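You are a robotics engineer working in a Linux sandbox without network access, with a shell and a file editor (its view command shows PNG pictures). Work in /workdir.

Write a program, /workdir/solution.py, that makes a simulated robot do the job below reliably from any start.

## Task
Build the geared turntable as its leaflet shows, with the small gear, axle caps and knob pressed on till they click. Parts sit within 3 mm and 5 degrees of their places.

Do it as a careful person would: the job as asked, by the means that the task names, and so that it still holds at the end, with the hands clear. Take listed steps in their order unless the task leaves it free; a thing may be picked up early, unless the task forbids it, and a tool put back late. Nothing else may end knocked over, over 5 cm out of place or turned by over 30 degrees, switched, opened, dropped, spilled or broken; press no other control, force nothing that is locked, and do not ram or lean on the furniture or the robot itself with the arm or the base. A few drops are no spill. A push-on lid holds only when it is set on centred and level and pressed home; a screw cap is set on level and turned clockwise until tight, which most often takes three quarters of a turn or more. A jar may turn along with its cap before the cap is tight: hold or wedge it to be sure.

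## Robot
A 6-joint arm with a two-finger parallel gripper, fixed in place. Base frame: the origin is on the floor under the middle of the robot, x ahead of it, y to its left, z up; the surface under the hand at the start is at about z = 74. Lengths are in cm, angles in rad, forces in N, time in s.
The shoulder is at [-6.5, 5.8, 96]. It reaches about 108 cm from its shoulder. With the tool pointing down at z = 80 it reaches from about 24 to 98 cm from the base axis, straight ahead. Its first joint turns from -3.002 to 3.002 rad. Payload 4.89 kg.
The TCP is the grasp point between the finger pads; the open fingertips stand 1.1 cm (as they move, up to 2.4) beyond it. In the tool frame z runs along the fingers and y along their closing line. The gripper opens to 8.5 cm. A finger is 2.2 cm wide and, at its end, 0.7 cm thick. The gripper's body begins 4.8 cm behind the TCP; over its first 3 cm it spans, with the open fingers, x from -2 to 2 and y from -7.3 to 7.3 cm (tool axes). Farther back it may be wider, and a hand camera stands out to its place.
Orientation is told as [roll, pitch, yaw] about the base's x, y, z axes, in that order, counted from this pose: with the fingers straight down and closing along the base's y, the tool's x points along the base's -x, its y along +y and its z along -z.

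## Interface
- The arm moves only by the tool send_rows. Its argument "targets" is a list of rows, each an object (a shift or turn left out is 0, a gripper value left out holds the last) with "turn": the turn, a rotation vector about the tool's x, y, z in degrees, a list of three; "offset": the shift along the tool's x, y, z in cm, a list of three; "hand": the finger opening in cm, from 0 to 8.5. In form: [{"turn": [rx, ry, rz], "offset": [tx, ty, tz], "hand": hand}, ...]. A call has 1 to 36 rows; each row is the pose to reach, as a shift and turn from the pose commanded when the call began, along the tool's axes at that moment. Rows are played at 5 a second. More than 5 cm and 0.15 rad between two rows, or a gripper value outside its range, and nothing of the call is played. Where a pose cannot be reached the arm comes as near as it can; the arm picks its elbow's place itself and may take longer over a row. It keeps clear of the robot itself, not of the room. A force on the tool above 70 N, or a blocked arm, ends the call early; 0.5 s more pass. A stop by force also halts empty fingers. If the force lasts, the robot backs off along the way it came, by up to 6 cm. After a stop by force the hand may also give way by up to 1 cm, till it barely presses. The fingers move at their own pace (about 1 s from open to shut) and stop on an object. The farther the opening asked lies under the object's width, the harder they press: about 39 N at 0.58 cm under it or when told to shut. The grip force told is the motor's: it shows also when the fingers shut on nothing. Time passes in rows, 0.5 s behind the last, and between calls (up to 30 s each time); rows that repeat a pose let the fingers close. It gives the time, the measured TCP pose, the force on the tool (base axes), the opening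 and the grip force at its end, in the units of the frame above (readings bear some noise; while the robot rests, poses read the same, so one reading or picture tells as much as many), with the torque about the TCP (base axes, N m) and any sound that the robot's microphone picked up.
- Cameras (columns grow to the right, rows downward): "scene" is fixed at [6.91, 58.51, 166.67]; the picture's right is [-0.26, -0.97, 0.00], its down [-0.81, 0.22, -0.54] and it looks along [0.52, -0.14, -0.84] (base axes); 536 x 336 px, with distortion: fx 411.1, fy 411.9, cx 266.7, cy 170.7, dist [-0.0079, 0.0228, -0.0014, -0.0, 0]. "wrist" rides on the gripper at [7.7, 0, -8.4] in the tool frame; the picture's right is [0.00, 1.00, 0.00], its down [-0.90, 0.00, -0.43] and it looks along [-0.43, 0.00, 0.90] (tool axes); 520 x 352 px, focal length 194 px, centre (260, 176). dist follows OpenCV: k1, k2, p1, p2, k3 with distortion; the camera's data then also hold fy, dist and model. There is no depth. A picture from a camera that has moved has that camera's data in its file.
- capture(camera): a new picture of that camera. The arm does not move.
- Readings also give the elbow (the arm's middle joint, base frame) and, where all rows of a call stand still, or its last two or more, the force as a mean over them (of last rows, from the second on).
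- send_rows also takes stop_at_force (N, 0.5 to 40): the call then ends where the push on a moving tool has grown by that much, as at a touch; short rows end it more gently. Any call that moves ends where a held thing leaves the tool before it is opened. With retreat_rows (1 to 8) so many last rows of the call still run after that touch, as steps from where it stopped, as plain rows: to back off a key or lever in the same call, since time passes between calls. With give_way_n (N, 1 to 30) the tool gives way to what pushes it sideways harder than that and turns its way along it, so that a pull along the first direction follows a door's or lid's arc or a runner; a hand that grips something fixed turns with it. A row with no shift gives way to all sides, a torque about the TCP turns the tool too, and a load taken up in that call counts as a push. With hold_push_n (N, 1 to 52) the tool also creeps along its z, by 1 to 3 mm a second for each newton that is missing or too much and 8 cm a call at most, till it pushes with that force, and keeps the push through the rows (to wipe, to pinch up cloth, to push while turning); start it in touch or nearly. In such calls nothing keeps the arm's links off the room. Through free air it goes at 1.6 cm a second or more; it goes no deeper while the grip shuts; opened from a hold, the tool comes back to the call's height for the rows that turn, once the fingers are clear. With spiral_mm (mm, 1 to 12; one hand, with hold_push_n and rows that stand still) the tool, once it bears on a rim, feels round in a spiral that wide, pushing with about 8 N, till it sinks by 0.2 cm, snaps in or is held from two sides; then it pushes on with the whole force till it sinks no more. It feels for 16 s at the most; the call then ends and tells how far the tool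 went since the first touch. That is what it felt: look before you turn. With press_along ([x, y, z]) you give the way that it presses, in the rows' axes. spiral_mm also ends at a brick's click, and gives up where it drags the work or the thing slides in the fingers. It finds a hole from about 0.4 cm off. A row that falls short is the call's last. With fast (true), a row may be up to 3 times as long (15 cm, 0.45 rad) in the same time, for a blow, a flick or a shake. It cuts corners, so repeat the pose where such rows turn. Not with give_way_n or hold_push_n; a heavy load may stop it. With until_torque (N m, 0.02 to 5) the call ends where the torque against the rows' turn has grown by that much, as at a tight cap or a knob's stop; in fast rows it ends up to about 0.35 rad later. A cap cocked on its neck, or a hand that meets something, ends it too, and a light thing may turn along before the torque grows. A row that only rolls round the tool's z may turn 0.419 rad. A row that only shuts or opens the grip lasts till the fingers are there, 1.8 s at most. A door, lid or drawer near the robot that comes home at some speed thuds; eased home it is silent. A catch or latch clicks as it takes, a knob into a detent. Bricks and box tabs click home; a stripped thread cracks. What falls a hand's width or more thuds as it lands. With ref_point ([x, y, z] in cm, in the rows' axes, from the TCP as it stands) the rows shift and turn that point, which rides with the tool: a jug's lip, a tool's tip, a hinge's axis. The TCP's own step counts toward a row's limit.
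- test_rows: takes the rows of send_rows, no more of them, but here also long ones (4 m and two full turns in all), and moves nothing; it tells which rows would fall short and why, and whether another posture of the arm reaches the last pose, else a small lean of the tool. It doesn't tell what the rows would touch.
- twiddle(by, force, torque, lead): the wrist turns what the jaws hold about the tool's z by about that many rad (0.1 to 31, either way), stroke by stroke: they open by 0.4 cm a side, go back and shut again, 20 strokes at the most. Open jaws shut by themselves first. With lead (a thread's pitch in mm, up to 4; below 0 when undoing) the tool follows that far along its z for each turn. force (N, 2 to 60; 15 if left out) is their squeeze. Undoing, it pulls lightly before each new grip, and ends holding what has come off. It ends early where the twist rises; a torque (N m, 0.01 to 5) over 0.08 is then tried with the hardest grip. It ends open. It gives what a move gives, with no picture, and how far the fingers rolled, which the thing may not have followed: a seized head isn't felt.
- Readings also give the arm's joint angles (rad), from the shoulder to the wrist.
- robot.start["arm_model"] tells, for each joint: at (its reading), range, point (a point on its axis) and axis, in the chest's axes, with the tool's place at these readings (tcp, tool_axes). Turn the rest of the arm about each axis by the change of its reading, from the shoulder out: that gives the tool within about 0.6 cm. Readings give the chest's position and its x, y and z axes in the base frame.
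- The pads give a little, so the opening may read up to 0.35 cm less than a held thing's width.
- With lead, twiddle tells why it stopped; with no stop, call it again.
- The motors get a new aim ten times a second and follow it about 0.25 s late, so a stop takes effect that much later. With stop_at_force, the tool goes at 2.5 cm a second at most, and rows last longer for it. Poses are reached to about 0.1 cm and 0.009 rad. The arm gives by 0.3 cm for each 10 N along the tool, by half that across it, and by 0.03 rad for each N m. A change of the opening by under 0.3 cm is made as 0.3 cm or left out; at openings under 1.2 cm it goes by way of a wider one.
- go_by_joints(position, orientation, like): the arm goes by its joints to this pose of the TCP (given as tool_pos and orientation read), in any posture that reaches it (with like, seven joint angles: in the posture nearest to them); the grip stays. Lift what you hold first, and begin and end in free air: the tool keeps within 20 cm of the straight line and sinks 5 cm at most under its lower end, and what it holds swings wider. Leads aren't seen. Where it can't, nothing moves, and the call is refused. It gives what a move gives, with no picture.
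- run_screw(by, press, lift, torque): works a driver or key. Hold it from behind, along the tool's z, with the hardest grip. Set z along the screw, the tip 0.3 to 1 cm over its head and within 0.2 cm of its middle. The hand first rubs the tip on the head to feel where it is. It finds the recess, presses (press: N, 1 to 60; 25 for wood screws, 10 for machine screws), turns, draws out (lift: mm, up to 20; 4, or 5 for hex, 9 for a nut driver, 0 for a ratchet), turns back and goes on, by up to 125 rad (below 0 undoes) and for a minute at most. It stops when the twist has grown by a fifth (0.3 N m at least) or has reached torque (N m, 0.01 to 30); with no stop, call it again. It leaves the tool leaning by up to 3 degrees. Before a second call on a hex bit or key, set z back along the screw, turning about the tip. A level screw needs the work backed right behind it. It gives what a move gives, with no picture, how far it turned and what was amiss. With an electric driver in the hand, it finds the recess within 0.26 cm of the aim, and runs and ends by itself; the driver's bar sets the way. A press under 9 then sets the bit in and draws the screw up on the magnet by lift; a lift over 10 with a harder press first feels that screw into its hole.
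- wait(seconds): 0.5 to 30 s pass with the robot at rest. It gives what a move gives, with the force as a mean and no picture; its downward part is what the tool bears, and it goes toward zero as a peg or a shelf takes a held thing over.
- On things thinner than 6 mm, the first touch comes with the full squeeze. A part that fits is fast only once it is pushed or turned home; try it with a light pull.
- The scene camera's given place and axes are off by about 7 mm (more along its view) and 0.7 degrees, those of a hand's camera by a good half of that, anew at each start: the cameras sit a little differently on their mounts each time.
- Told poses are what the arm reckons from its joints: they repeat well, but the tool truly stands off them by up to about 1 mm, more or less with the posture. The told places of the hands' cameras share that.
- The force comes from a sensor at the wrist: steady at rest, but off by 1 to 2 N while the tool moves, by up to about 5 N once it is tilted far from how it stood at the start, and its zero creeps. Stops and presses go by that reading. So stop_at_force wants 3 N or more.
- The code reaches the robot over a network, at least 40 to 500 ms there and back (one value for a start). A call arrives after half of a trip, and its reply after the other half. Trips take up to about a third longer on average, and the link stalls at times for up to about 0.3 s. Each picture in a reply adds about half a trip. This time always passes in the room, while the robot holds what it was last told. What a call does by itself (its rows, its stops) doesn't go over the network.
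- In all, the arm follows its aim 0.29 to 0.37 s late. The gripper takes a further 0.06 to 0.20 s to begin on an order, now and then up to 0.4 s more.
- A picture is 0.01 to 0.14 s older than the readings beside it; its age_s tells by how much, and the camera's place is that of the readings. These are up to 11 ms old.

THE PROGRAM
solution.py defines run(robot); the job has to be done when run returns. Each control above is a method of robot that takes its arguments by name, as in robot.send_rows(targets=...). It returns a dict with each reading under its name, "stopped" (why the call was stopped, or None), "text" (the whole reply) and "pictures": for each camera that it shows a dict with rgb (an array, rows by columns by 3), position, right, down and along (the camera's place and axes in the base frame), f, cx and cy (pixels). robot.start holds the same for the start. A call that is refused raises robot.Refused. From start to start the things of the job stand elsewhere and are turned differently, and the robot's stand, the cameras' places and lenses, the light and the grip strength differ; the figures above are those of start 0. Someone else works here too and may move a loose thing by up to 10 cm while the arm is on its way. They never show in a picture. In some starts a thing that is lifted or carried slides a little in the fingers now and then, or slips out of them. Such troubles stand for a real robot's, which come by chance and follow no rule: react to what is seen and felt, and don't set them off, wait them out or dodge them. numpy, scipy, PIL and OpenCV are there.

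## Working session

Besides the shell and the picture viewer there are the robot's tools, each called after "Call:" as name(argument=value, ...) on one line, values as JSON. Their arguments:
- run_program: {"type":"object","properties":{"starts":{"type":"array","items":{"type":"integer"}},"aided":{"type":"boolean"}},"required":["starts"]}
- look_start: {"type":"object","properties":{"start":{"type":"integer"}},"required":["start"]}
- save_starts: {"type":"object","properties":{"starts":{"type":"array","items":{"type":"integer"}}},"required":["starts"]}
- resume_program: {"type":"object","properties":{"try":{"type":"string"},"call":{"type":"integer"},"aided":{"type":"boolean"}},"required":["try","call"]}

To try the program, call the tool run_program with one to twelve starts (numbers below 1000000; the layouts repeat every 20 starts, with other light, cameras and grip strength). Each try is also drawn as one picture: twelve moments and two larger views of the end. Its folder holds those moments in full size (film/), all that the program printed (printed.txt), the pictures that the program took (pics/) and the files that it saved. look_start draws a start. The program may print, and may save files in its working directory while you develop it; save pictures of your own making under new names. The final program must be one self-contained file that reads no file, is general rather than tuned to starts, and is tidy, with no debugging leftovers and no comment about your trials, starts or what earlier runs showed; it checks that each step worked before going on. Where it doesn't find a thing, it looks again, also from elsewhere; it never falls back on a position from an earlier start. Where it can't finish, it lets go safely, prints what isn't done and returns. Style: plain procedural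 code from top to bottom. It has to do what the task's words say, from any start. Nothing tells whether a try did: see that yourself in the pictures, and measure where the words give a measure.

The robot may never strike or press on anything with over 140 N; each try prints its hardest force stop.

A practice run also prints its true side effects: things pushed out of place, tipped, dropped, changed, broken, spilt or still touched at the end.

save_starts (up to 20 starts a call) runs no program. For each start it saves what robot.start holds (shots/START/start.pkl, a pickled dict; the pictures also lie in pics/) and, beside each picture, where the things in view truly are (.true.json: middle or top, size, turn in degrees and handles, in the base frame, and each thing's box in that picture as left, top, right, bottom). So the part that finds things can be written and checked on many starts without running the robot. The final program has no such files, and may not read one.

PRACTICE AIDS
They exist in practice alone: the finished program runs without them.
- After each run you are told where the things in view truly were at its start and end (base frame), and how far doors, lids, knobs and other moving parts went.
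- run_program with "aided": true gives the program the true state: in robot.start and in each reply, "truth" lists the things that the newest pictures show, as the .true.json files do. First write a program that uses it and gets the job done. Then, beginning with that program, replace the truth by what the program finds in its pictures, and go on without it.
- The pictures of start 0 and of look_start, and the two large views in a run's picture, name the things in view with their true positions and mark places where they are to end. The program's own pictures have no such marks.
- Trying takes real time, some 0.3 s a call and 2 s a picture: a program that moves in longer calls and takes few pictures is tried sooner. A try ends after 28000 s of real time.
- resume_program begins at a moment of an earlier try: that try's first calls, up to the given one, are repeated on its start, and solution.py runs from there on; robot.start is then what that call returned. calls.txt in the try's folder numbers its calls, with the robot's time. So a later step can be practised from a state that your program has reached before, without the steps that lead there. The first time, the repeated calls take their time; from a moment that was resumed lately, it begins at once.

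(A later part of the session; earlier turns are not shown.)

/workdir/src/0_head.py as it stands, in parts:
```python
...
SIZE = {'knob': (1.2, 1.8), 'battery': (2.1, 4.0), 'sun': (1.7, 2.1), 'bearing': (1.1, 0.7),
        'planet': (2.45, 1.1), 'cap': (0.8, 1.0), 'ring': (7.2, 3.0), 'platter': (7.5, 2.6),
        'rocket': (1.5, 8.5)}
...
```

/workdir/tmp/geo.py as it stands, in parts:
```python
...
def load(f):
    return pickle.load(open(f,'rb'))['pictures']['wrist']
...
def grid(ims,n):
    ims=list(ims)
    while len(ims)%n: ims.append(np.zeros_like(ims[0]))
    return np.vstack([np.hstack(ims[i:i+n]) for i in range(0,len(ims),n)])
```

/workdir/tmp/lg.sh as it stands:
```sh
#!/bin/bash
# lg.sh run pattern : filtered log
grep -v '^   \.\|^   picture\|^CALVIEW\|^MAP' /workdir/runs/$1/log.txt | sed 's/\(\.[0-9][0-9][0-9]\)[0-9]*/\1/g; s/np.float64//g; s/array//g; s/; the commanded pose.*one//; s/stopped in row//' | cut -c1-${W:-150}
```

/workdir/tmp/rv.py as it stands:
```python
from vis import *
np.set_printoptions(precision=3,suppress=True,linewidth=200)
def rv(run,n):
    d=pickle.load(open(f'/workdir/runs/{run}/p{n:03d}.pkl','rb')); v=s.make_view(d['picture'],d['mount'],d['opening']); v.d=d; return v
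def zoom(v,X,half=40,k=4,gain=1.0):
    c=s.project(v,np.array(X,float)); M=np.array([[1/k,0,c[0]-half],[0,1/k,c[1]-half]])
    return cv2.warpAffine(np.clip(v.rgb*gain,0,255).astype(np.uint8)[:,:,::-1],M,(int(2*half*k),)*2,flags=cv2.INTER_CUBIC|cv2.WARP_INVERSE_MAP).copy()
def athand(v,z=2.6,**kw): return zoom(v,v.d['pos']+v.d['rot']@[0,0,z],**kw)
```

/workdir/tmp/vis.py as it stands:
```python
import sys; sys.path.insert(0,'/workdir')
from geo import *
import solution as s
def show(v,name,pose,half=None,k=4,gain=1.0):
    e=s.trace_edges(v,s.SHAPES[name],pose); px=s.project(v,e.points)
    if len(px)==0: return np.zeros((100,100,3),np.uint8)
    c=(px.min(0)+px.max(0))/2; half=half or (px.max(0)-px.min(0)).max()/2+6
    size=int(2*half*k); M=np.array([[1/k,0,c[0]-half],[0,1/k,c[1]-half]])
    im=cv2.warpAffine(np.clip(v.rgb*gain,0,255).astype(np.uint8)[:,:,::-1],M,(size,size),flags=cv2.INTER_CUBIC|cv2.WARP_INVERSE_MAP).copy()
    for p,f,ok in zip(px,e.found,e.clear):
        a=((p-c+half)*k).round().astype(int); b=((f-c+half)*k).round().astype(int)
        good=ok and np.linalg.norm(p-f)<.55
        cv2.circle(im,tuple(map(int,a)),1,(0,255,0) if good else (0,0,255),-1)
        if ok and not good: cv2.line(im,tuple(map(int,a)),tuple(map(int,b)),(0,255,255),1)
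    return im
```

Call:
run_program(starts=[1,2,8,9,10,11,12,13], aided=true)

```text
start 1: the program ran to its end; ended at 770 s after 409 calls; force stops 0; side effects: none; picture: runs/016_start1/film.png
truly, at the start (base frame, cm): turntable base middle [62.3, 25.8, 76.8], turned 101.0 degrees; battery middle [97.3, 29.9, 76.0], turned -157.0 degrees; axle bearing middle [45.7, 73.8, 74.3], turned 34.0 degrees; planet gear middle [65.9, 49.1, 74.5], turned 127.0 degrees; axle bearing middle [38.1, 44.4, 74.3], turned -132.0 degrees; planet gear middle [42.8, 57.2, 74.5], turned 53.0 degrees; axle bearing middle [43.9, 45.9, 74.3], turned 120.0 degrees; planet gear middle [49.5, 67.7, 74.5], turned -154.0 degrees; ring gear middle [82.9, 2.4, 75.5], turned 15.0 degrees; platter middle [80.8, 41.1, 75.3], turned -135.0 degrees; model rocket middle [64.0, 64.6, 78.2], turned 10.0 degrees; axle cap middle [31.5, 33.0, 74.5], turned -44.0 degrees; axle cap middle [52.8, 62.1, 74.5], turned 58.0 degrees; axle cap middle [47.4, 54.4, 74.5], turned 146.0 degrees; small gear middle [70.3, 54.5, 75.0], turned -120.0 degrees; speed knob middle [71.3, 9.3, 74.9], turned 88.0 degrees
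truly, at the end (base frame, cm): turntable base middle [61.8, 25.7, 76.8], turned 102.0 degrees; battery middle [56.8, 33.2, 78.0], turned -168.0 degrees; platter middle [62.6, 22.3, 81.3], turned -142.0 degrees; model rocket middle [62.6, 22.3, 85.3], turned -17.0 degrees; speed knob middle [64.6, 34.8, 78.7], turned 111.0 degrees
battery: it does not go in
cap: it is not where it was
The turntable is built.

start 2: the program ran to its end; ended at 778 s after 390 calls; force stops 0; side effects: none; picture: runs/016_start2/film.png
truly, at the start (base frame, cm): turntable base middle [68.3, 1.5, 76.8], turned -91.0 degrees; battery middle [51.7, -8.1, 76.0], turned 86.0 degrees; axle bearing middle [76.2, 22.5, 74.3], turned 128.0 degrees; planet gear middle [76.8, 30.5, 74.5], turned 28.0 degrees; axle bearing middle [88.0, 30.2, 74.3], turned -179.0 degrees; planet gear middle [80.4, 43.6, 74.5], turned 42.0 degrees; axle bearing middle [66.6, 35.0, 74.3], turned 64.0 degrees; planet gear middle [50.3, 20.0, 74.5], turned -86.0 degrees; ring gear middle [66.3, -28.9, 75.5], turned -80.0 degrees; platter middle [87.9, -4.1, 75.3], turned 15.0 degrees; model rocket middle [88.6, 23.9, 78.2], turned -84.0 degrees; axle cap middle [64.3, 27.3, 74.5], turned 57.0 degrees; axle cap middle [57.3, 20.3, 74.5], turned -91.0 degrees; axle cap middle [53.1, 9.2, 74.5], turned -137.0 degrees; small gear middle [91.2, 9.2, 75.0], turned -63.0 degrees; speed knob middle [59.4, -16.3, 74.9], turned 166.0 degrees
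truly, at the end (base frame, cm): turntable base middle [68.1, 1.4, 76.8], turned -93.0 degrees; battery middle [71.1, -7.0, 78.0], turned 88.0 degrees; planet gear middle [71.6, 6.5, 78.3], turned 38.0 degrees; planet gear middle [65.1, 6.8, 78.3], turned -22.0 degrees; planet gear middle [68.1, 1.1, 78.3], turned -42.0 degrees; ring gear middle [66.3, -28.9, 75.5], turned -80.0 degrees; platter middle [87.9, -4.1, 75.3], turned 15.0 degrees; model rocket middle [88.6, 23.9, 78.2], turned -84.0 degrees; axle cap middle [71.6, 6.6, 79.4], turned 51.0 degrees; axle cap middle [68.1, 1.1, 79.4], turned -68.0 degrees; small gear middle [68.2, 4.9, 78.7], turned -49.0 degrees; speed knob middle [63.1, -6.7, 78.7], turned 176.0 degrees
planet: it slid between the fingers
planet: it slipped out of the fingers
planet: it slid between the fingers
cap: it slipped out of the fingers
cap: none is to be found on the table
cap: none is to be found on the table
cap: none is to be found on the table
cap: none is to be found on the table
Not done: cap, ring, platter, rocket

start 8: the program ran to its end; ended at 638 s after 351 calls; force stops 0; side effects: none; picture: runs/016_start8/film.png
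truly, at the start (base frame, cm): turntable base middle [64.5, 25.0, 76.8], turned -44.0 degrees; battery middle [78.9, 15.9, 76.0], turned 4.0 degrees; axle bearing middle [43.4, 46.9, 74.3], turned 8.0 degrees; planet gear middle [68.2, 43.9, 74.5], turned 81.0 degrees; axle bearing middle [57.4, 69.7, 74.3], turned 120.0 degrees; planet gear middle [30.4, 58.8, 74.5], turned -99.0 degrees; axle bearing middle [42.2, 15.6, 74.3], turned -53.0 degrees; planet gear middle [48.8, 43.0, 74.5], turned -141.0 degrees; ring gear middle [97.6, 12.5, 75.5], turned -2.0 degrees; platter middle [84.5, 29.4, 75.3], turned -45.0 degrees; model rocket middle [73.9, 5.8, 78.2], turned 171.0 degrees; axle cap middle [45.7, 51.7, 74.5], turned -33.0 degrees; axle cap middle [47.1, 17.0, 74.5], turned 99.0 degrees; axle cap middle [33.3, 24.0, 74.5], turned 73.0 degrees; small gear middle [37.6, 38.4, 75.0], turned -30.0 degrees; speed knob middle [54.7, 9.7, 74.9], turned 160.0 degrees
truly, at the end (base frame, cm): turntable base middle [64.4, 24.8, 76.8], turned -44.0 degrees; battery middle [72.8, 21.4, 78.0], turned 46.0 degrees; ring gear middle [62.0, 27.2, 79.1], turned -19.0 degrees; platter middle [62.0, 27.2, 81.3], turned -43.0 degrees; model rocket middle [62.0, 27.2, 85.4], turned -168.0 degrees; speed knob middle [67.1, 15.8, 78.7], turned 164.0 degrees; turntable leaflet middle [91.4, 52.7, 87.3], turned -39.0 degrees
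The turntable is built.

start 9: the program ran to its end; ended at 671 s after 353 calls; force stops 0; side effects: none; picture: runs/016_start9/film.png
truly, at the start (base frame, cm): turntable base middle [59.7, 30.3, 76.8], turned -48.0 degrees; battery middle [69.6, 17.7, 76.0], turned -6.0 degrees; axle bearing middle [47.2, 67.6, 74.3], turned 148.0 degrees; planet gear middle [41.0, 35.8, 74.5], turned 11.0 degrees; axle bearing middle [28.9, 57.5, 74.3], turned -101.0 degrees; planet gear middle [48.9, 55.1, 74.5], turned -115.0 degrees; axle bearing middle [51.7, 45.9, 74.3], turned -132.0 degrees; planet gear middle [38.1, 51.8, 74.5], turned 64.0 degrees; ring gear middle [99.1, 16.9, 75.5], turned 46.0 degrees; platter middle [83.5, 34.2, 75.3], turned -132.0 degrees; model rocket middle [79.0, 14.0, 78.2], turned -66.0 degrees; axle cap middle [42.2, 44.7, 74.5], turned -102.0 degrees; axle cap middle [24.5, 43.9, 74.5], turned -79.0 degrees; axle cap middle [28.9, 38.1, 74.5], turned 53.0 degrees; small gear middle [46.8, 24.5, 75.0], turned -8.0 degrees; speed knob middle [63.8, 11.7, 74.9], turned -34.0 degrees
truly, at the end (base frame, cm): turntable base middle [59.7, 30.1, 76.8], turned -49.0 degrees; battery middle [67.7, 26.0, 78.0], turned 40.0 degrees; ring gear middle [57.6, 32.8, 79.1], turned 7.0 degrees; platter middle [57.6, 32.8, 81.3], turned -123.0 degrees; model rocket middle [57.6, 32.8, 85.4], turned -44.0 degrees; speed knob middle [61.6, 20.8, 78.7], turned -26.0 degrees; turntable leaflet middle [90.7, 56.6, 87.3], turned -40.0 degrees
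The turntable is built.

start 10: the program ran to its end; ended at 747 s after 378 calls; force stops 0; side effects: none; picture: runs/016_start10/film.png
truly, at the start (base frame, cm): turntable base middle [61.5, 30.2, 76.8], turned -48.0 degrees; battery middle [75.5, 20.5, 76.0], turned 78.0 degrees; axle bearing middle [54.4, 16.5, 74.3], turned 103.0 degrees; planet gear middle [43.9, 37.3, 74.5], turned 142.0 degrees; axle bearing middle [35.9, 47.6, 74.3], turned 30.0 degrees; planet gear middle [26.7, 31.8, 74.5], turned -119.0 degrees; axle bearing middle [51.9, 46.2, 74.3], turned 57.0 degrees; planet gear middle [36.4, 61.8, 74.5], turned 85.0 degrees; ring gear middle [82.0, -0.4, 75.5], turned 114.0 degrees; platter middle [82.6, 35.7, 75.3], turned 126.0 degrees; model rocket middle [95.9, 26.1, 78.2], turned 37.0 degrees; axle cap middle [74.9, 43.9, 74.5], turned -119.0 degrees; axle cap middle [62.9, 47.8, 74.5], turned 22.0 degrees; axle cap middle [18.7, 49.0, 74.5], turned -135.0 degrees; small gear middle [21.4, 44.8, 75.0], turned 47.0 degrees; speed knob middle [86.1, 15.2, 74.9], turned -45.0 degrees
truly, at the end (base frame, cm): turntable base middle [61.7, 30.1, 76.8], turned -48.0 degrees; battery middle [69.8, 26.3, 78.0], turned 132.0 degrees; ring gear middle [59.4, 32.7, 79.1], turned 144.0 degrees; platter middle [59.5, 32.7, 81.3], turned 133.0 degrees; model rocket middle [59.5, 32.7, 85.4], turned 51.0 degrees; speed knob middle [63.9, 20.8, 78.7], turned -36.0 degrees; turntable leaflet middle [81.2, 66.8, 87.3], turned -47.0 degrees
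cap: it is not where it was
The turntable is built.

start 11: the program ran to its end; ended at 741 s after 362 calls; force stops 0; side effects: none; picture: runs/016_start11/film.png
truly, at the start (base frame, cm): turntable base middle [62.9, 22.6, 76.8], turned -136.0 degrees; battery middle [63.7, 5.2, 76.0], turned -52.0 degrees; axle bearing middle [55.3, 59.7, 74.3], turned -48.0 degrees; planet gear middle [39.7, 37.9, 74.5], turned -179.0 degrees; axle bearing middle [60.5, 43.9, 74.3], turned -21.0 degrees; planet gear middle [51.6, 48.7, 74.5], turned 161.0 degrees; axle bearing middle [48.3, 32.3, 74.3], turned -36.0 degrees; planet gear middle [28.4, 56.7, 74.5], turned 55.0 degrees; ring gear middle [93.0, 14.7, 75.5], turned -128.0 degrees; platter middle [84.6, 36.4, 75.3], turned -50.0 degrees; model rocket middle [70.1, 44.3, 78.2], turned -23.0 degrees; axle cap middle [61.8, 39.4, 74.5], turned 45.0 degrees; axle cap middle [49.4, 57.0, 74.5], turned -50.0 degrees; axle cap middle [51.3, 64.3, 74.5], turned 16.0 degrees; small gear middle [36.3, 64.9, 75.0], turned 18.0 degrees; speed knob middle [52.7, 30.9, 74.9], turned -137.0 degrees
truly, at the end (base frame, cm): turntable base middle [62.8, 22.7, 76.8], turned -136.0 degrees; battery middle [59.2, 14.5, 78.0], turned -45.0 degrees; ring gear middle [65.4, 25.1, 79.1], turned -87.0 degrees; platter middle [65.5, 25.2, 81.3], turned -52.0 degrees; model rocket middle [65.5, 25.1, 85.4], turned -35.0 degrees; speed knob middle [53.7, 20.2, 78.7], turned -111.0 degrees; turntable leaflet middle [94.7, 61.3, 87.3], turned -42.0 degrees
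planet: it slipped out of the fingers
The turntable is built.

start 12: the program ran to its end; ended at 667 s after 375 calls; force stops 0; side effects: none; picture: runs/016_start12/film.png
truly, at the start (base frame, cm): turntable base middle [59.5, 13.6, 76.8], turned 105.0 degrees; battery middle [81.4, 43.9, 76.0], turned -7.0 degrees; axle bearing middle [48.2, 27.2, 74.3], turned 82.0 degrees; planet gear middle [77.4, 22.9, 74.5], turned 107.0 degrees; axle bearing middle [39.2, 59.4, 74.3], turned 92.0 degrees; planet gear middle [69.6, 38.6, 74.5], turned -151.0 degrees; axle bearing middle [62.1, 61.7, 74.3], turned -76.0 degrees; planet gear middle [49.9, 40.2, 74.5], turned -179.0 degrees; ring gear middle [95.7, 8.0, 75.5], turned -54.0 degrees; platter middle [90.4, 29.6, 75.3], turned -42.0 degrees; model rocket middle [55.4, 47.8, 78.2], turned -117.0 degrees; axle cap middle [53.0, 54.1, 74.5], turned -20.0 degrees; axle cap middle [52.0, 30.2, 74.5], turned 124.0 degrees; small gear middle [48.6, 51.1, 75.0], turned 119.0 degrees; speed knob middle [80.1, 15.3, 74.9], turned -55.0 degrees
truly, at the end (base frame, cm): turntable base middle [59.2, 13.4, 76.8], turned 105.0 degrees; battery middle [53.9, 20.6, 78.0], turned 15.0 degrees; ring gear middle [60.2, 10.2, 79.1], turned -95.0 degrees; platter middle [60.3, 10.2, 81.3], turned -51.0 degrees; model rocket middle [60.2, 10.3, 85.4], turned -150.0 degrees; speed knob middle [61.6, 22.6, 78.7], turned -45.0 degrees
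bearing: it is not where it was
The turntable is built.

start 13: the program ran to its end; ended at 821 s after 416 calls; force stops 0; side effects: none; picture: runs/016_start13/film.png
truly, at the start (base frame, cm): turntable base middle [59.3, -7.4, 76.8], turned 148.0 degrees; battery middle [77.8, -9.4, 76.0], turned 110.0 degrees; axle bearing middle [74.7, 22.3, 74.3], turned 114.0 degrees; planet gear middle [57.0, 15.4, 74.5], turned 106.0 degrees; axle bearing middle [72.0, 17.4, 74.3], turned -18.0 degrees; planet gear middle [94.5, -4.5, 74.5], turned 166.0 degrees; axle bearing middle [88.3, 27.4, 74.3], turned -29.0 degrees; planet gear middle [86.9, 10.4, 74.5], turned 43.0 degrees; ring gear middle [66.6, -39.8, 75.5], turned 17.0 degrees; platter middle [88.5, -25.8, 75.3], turned -101.0 degrees; model rocket middle [75.6, 11.1, 78.2], turned -145.0 degrees; axle cap middle [80.9, 31.6, 74.5], turned -64.0 degrees; axle cap middle [67.6, 12.6, 74.5], turned -145.0 degrees; axle cap middle [95.9, 14.8, 74.5], turned 92.0 degrees; small gear middle [80.3, -0.1, 75.0], turned -124.0 degrees; speed knob middle [76.5, -18.2, 74.9], turned 64.0 degrees
truly, at the end (base frame, cm): turntable base middle [59.3, -7.4, 76.8], turned 148.0 degrees; battery middle [50.4, -5.9, 78.0], turned 57.0 degrees; ring gear middle [62.3, -9.3, 79.1], turned 47.0 degrees; platter middle [62.4, -9.3, 81.3], turned -93.0 degrees; model rocket middle [62.4, -9.3, 85.4], turned -163.0 degrees; speed knob middle [54.7, 0.9, 78.7], turned 79.0 degrees
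sun: it slid between the fingers
sun: it slid between the fingers
ring: it is not where it was
The turntable is built.
```

```bash
cd /workdir; for r in 1 2 11 13; do echo == $r; grep -B4 'SETBACK.*\(slid\|slipped\|go in\)' runs/016_start$r/log.txt | sed 's/\(\.[0-9][0-9][0-9]\)[0-9]*/\1/g; s/ T \[[^]]*\]//; s/; the commanded pose.*//' | cut -c1-170; done
cd tmp; cat > t_p.py <<'E'
from rv import *
import re
L=open('/workdir/runs/016_start2/log.txt').read()
i=L.index('SETBACK cap it slipped'); n=int(re.search(r'picture (\d+)',L[i:]).group(1)); print(n)
ims=[]
for k in range(n-1,n+5):
    v=rv('016_start2',k); ims.append(np.clip(v.rgb[:,:,::-1],0,255).astype(np.uint8))
    print(k,[ (t['centre'],t['tilt']) for t in v.d['truth'] if t['name']=='axle cap' and t['centre'][2]<79])
cv2.imwrite('a.png',grid(ims,3))
E
python t_p.py
```

```text
== 1
   . 187.2 [57.05, 33.32, 81.37] [0.0, -0.014, 0.199] F [9.9, 2.0, 5.8] w 3.0 41.7 {'mean force': [0.1, -0.08, 6.74], 'the tool went since the first touch': [-0.39, 0.06,
 SPIRAL 0.410 None None
   . 191.8 [57.2, 33.17, 81.38] [0.014, 0.0, 0.197] F [-0.6, 0.4, 0.3] w 3.0 41.5 {'stopped': 'stopped in row 3: it sank and bears again, or is held from two sides
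 SPIRAL 0.420 stopped in row 3: it sank and bears again, or is held from two sides
SETBACK battery it does not go in
== 2
   . 456.8 [80.44, 43.6, 86.13] [0.002, -0.003, 0.553] F [-1.3, 0.0, -0.3] w 4.84 37.8 
   . 460.7 [68.82, 5.56, 86.18] [-0.005, -0.002, -0.384] F [-0.6, -0.3, 0.4] w 4.84 36.5 
   picture 55 call 221
 in hand [-0.386 -0.028  0.001] -0.002 0.346
SETBACK planet it slid between the fingers
--
   picture 59 call 237
 gripped [-0.025 -0.057 -0.   ] -0.000 0.822 w 4.84
   . 495.1 [79.28, 42.36, 86.14] [0.002, -0.003, 0.513] F [-0.2, -0.6, -0.2] w 4.84 37.8 
   . 496.9 [76.46, 32.67, 86.12] [0.003, -0.003, 0.278] F [-0.6, 0.7, 0.6] w 1.4 0.6 {'stopped': 'stopped in row 5: the held thing left the tool
SETBACK planet it slipped out of the fingers
--
   . 517.1 [78.69, 39.88, 86.2] [0.0, 0.004, 0.443] F [-1.1, 0.3, -0.1] w 4.84 38.6 
   . 520.6 [68.93, 5.49, 85.97] [-0.002, 0.002, -0.382] F [-0.6, 1.1, -0.1] w 4.84 35.8 
   picture 64 call 253
 in hand [-0.327 -0.005 -0.001] -0.001 0.394
SETBACK planet it slid between the fingers
--
   picture 78 call 313
 gripped [ 0.025 -0.082  0.001] 0.0 0.967 w 1.57
   . 645.5 [57.43, 20.24, 86.3] [0.004, -0.002, 0.373] F [-0.8, 0.1, 0.0] w 1.57 38.9 
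   . 647.7 [74.74, 8.44, 86.25] [0.005, 0.002, 0.349] F [-1.2, -0.3, 0.5] w 0.0 31.3 {'stopped': 'stopped in row 8: the held thing left the tool
SETBACK cap it slipped out of the fingers
== 11
   . 453.8 [28.37, 56.61, 76.38] [-0.002, 0.002, 1.124] F [0.5, -0.4, 1.0] w 4.84 41.7 {'mean force': [0.55, -0.48, 0.87]}
   picture 53 call 213
 gripped [ 0.003 -0.021  0.   ] -0.000 0.858 w 4.84
   . 456.2 [28.33, 56.59, 85.79] [-0.002, -0.004, 1.124] F [0.5, -0.3, -0.3] w 1.27 1.5 {'stopped': 'stopped in row 5: the held thing left the tool
SETBACK planet it slipped out of the fingers
== 13
   . 151.8 [80.26, -0.13, 86.27] [0.003, -0.005, 0.197] F [0.4, -0.1, -0.3] w 3.31 45.2 
   . 154.7 [65.73, -11.28, 86.35] [-0.002, -0.007, -0.53] F [0.2, 0.0, -0.3] w 3.31 45.5 
   picture 24 call 76
 in hand [-0.21   0.003  0.001] 0.004 0.496
SETBACK sun it slid between the fingers
--
   . 189.7 [80.35, -0.16, 86.3] [0.0, -0.005, -0.002] F [0.6, 0.4, -0.7] w 3.31 45.9 
   . 192.2 [65.76, -11.33, 86.31] [0.002, -0.002, -0.532] F [0.3, 0.3, -0.3] w 3.31 45.6 
   picture 29 call 95
 in hand [-0.151 -0.024  0.   ] 0.002 0.630
SETBACK sun it slid between the fingers
79
78 [([64.3, 27.3, 74.5], 0), ([57.4, 20.2, 74.5], 0)]
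79 [([64.3, 27.3, 74.5], 0), ([67.0, 9.5, 78.1], 180)]
80 [([64.3, 27.3, 74.5], 0), ([67.0, 9.5, 78.1], 180)]
81 [([64.3, 27.3, 74.5], 0), ([67.0, 9.5, 78.1], 180)]
82 [([64.3, 27.3, 74.5], 0), ([67.0, 9.5, 78.1], 180)]
83 [([67.0, 9.5, 78.1], 180)]
```

View /workdir/tmp/a.png

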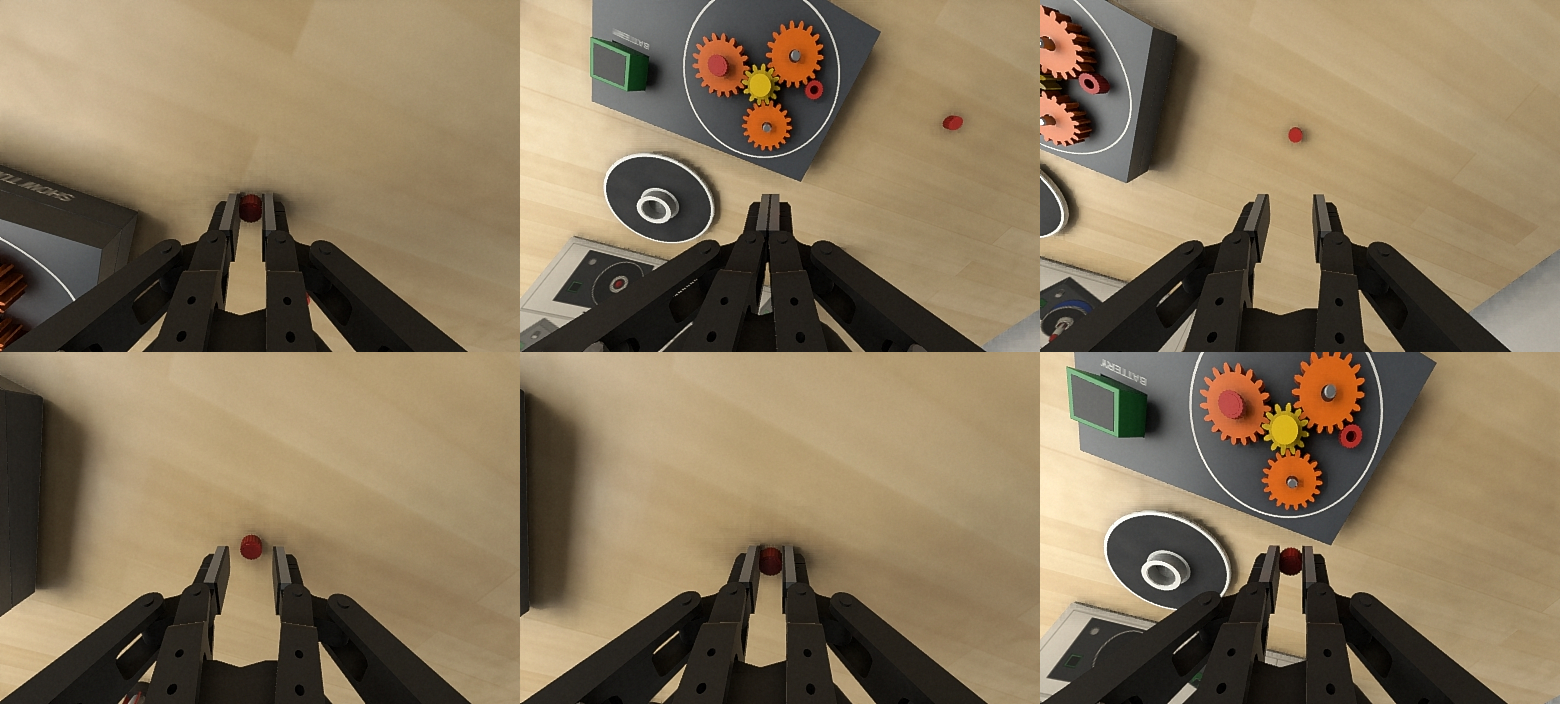

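```bash
cd /workdir && W=130 tmp/lg.sh 016_start1 | awk '/TAKE battery/{n++} n==2{print}' | head -14; grep -n 'picture\|aligned' runs/016_start1/log.txt | sed -n '18,26p' | cut -c1-60; cd tmp; python stats.py 016 | cut -c1-420; cat > t_s.py <<'E'
from rv import *
import re,glob,sys
N={'planet':'planet gear','cap':'axle cap','sun':'small gear','platter':'platter','rocket':'model rocket','knob':'speed knob','bearing':'axle bearing','battery':'battery','ring':'ring gear'}
for run in sum([glob.glob(f'/workdir/runs/{a}*') for a in sys.argv[1:]],[]):
    for f in sorted(glob.glob(run+'/p*.pkl')):
        d=pickle.load(open(f,'rb')); h=d['held']
        if not h: continue
        foot=d['pos']+d['rot']@h['offset']
        T=[t for t in d['truth'] if t['name']==N[h['kind']] and np.linalg.norm(t['centre'][:2]-foot[:2])<2 and t['centre'][2]>80]
        if T:
            t=T[0]; e=d['rot'].T@(np.array(t['centre'])-foot-[0,0,s.SIZE[h['kind']][1]/2])
            if abs(e[2])>.17 or t['tilt']>1: print(f[14:],h['kind'],e.round(2),t['tilt'])
E
python t_s.py 015 016
```

```text
TAKE battery [84.938 21.128 74.     0.277] yaw 0.276 lean 0.0 gap 6.183
 near [-0.012  0.011  0.    -0.006] 1.0
 gripped [ 0.01  -0.001  0.   ] 0.006 0.964 w 3.0
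 in hand [-0.022 -0.027 -0.   ] 0.002 0.946
 base [ 0.018 -0.049 -0.009  0.001] 0.945
 aligned [ 0.027  0.003  4.37  -1.573]
 LOWERED 0.399 None
 SPIRAL 0.410 None None
 SPIRAL 0.420  3: it sank and bears again, or is held from two sides
SETBACK battery it does not go in
PUT DOWN battery [84.917 21.132] 0.261
SEEK battery [84.944 21.142 74.     0.267] [84.925 21.147 74.     0.269] True 0.837
78:   picture 17 call 50
81:   picture 18 call 52
84:   picture 19 call 54
87:   picture 20 call 56
90:   picture 21 call 58
96:   picture 22 call 61
101:   picture 23 call 65
111:   picture 24 call 73
117:   picture 25 call 76
knob 8 seek q [0.96 0.99 1.  ] | near q [0.94 0.99 1.  ] | grip q [0.8  0.96 1.  ] | width [2.31 2.37 2.41] | hand q [0.88 0.98 1.  ] | hand d [0.01 0.01 0.04] | base q [0.92 0.98 1.  ] | lowered [0.15 1.09 1.19] | spiral [0.04 0.16 0.21] | snapF [15.  28.5 33. ] | snapz [-0.01  0.04  0.12] | check q [0.79 0.85 0.9 ] | check d [0.01 0.04 0.06]
battery 10 seek q [0.65 0.77 0.96] | near q [0.72 0.93 1.  ] | grip q [0.68 0.84 0.98] | width [2.99 3.   3.01] | hand q [0.65 0.82 0.95] | hand d [0.01 0.02 0.04] | base q [0.9  0.98 1.  ] | lowered [-0.01  0.02  1.53] | check q [0.76 0.89 1.  ] | check d [0.03 0.05 0.08] | spiral [0.   0.22 0.42]
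sun 10 seek q [0.64 0.7  0.75] | near q [0.77 0.77 0.81] | grip q [0.7  0.74 0.78] | width [3.31 3.31 3.33] | hand q [0.5  0.73 0.8 ] | hand d [0.01 0.03 0.21] | base q [0.95 0.99 1.  ] | lowered [0.06 1.14 1.23] | spiral [0.09 0.12 0.15] | snapF [15. 33. 33.] | snapz [-0.11 -0.05  0.01] | check q [0.72 0.77 0.8 ] | check d [0.   0.01 0.02]
bearing 25 seek q [0.61 0.75 1.  ] | near q [0.1  0.93 1.  ] | grip q [0.45 0.91 1.  ] | width [2.11 2.16 2.2 ] | hand q [0.5  0.93 1.  ] | hand d [0.01 0.02 0.06] | base q [0.92 0.99 1.  ] | lowered [1.76 1.79 1.83] | spiral [1.57 1.69 1.76] | check q [0.68 0.79 0.86] | check d [0.   0.02 0.04]
planet 28 seek q [0.72 0.75 0.82] | near q [0.86 0.89 0.93] | grip q [0.79 0.87 0.91] | width [4.83 4.84 4.85] | hand q [0.35 0.84 0.92] | hand d [0.01 0.02 0.39] | base q [0.92 0.98 1.  ] | lowered [0.   0.03 1.21] | check q [0.64 0.69 0.73] | check d [0.01 0.04 0.08] | spiral [-0.09 -0.02  0.02]
cap 27 seek q [0.85 0.96 1.  ] | near q [0. 1. 1.] | grip q [0.8 0.9 1. ] | width [1.55 1.57 1.61] | hand q [0.41 0.94 1.  ] | hand d [0.01 0.02 0.05] | base q [0.93 0.98 1.  ] | lowered [0.06 0.5  0.56] | snapF [15. 24. 33.] | snapz [-0.13 -0.09  0.01] | check q [0.62 0.81 0.94] | check d [0.   0.01 0.02] | spiral [-0.03  0.11  0.13]
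ring 8 seek q [0.7  0.77 0.89] | near q [0.13 0.83 0.86] | grip q [0.79 0.82 0.88] | width [0.84 0.87 0.89] | hand q [0.66 0.76 0.83] | hand d [0.02 0.03 0.06] | base q [0.83 0.88 0.89] | lowered [-0.01  0.01  0.12] | check q [0.49 0.57 0.65] | check d [0.08 0.1  0.16]
platter 8 seek q [0.97 0.99 0.99] | near q [0.98 1.   1.  ] | grip q [1. 1. 1.] | width [4.24 4.37 4.4 ] | hand q [0.96 1.   1.  ] | hand d [0.01 0.01 0.02] | base q [0.81 0.87 0.93] | lowered [-0.03  0.01  0.04] | check q [0.98 0.99 1.  ] | check d [0.02 0.04 0.13]
rocket 8 seek q [0.88 0.95 1.  ] | near q [0.91 0.93 0.98] | grip q [0.91 0.94 0.97] | width [2.37 2.42 2.44] | hand q [0.63 0.69 0.79] | hand d [0.02 0.06 0.1 ] | base q [0.97 1.   1.  ] | lowered [-0.01  0.02  0.03] | check q [0.65 0.76 0.89] | check d [0.04 0.04 0.06]
016_start2/p055.pkl planet [ 0.06  0.1  -0.56] 0
016_start2/p064.pkl planet [ 0.03  0.07 -0.41] 0
016_start13/p024.pkl sun [ 0.01 -0.08 -0.28] 0
```

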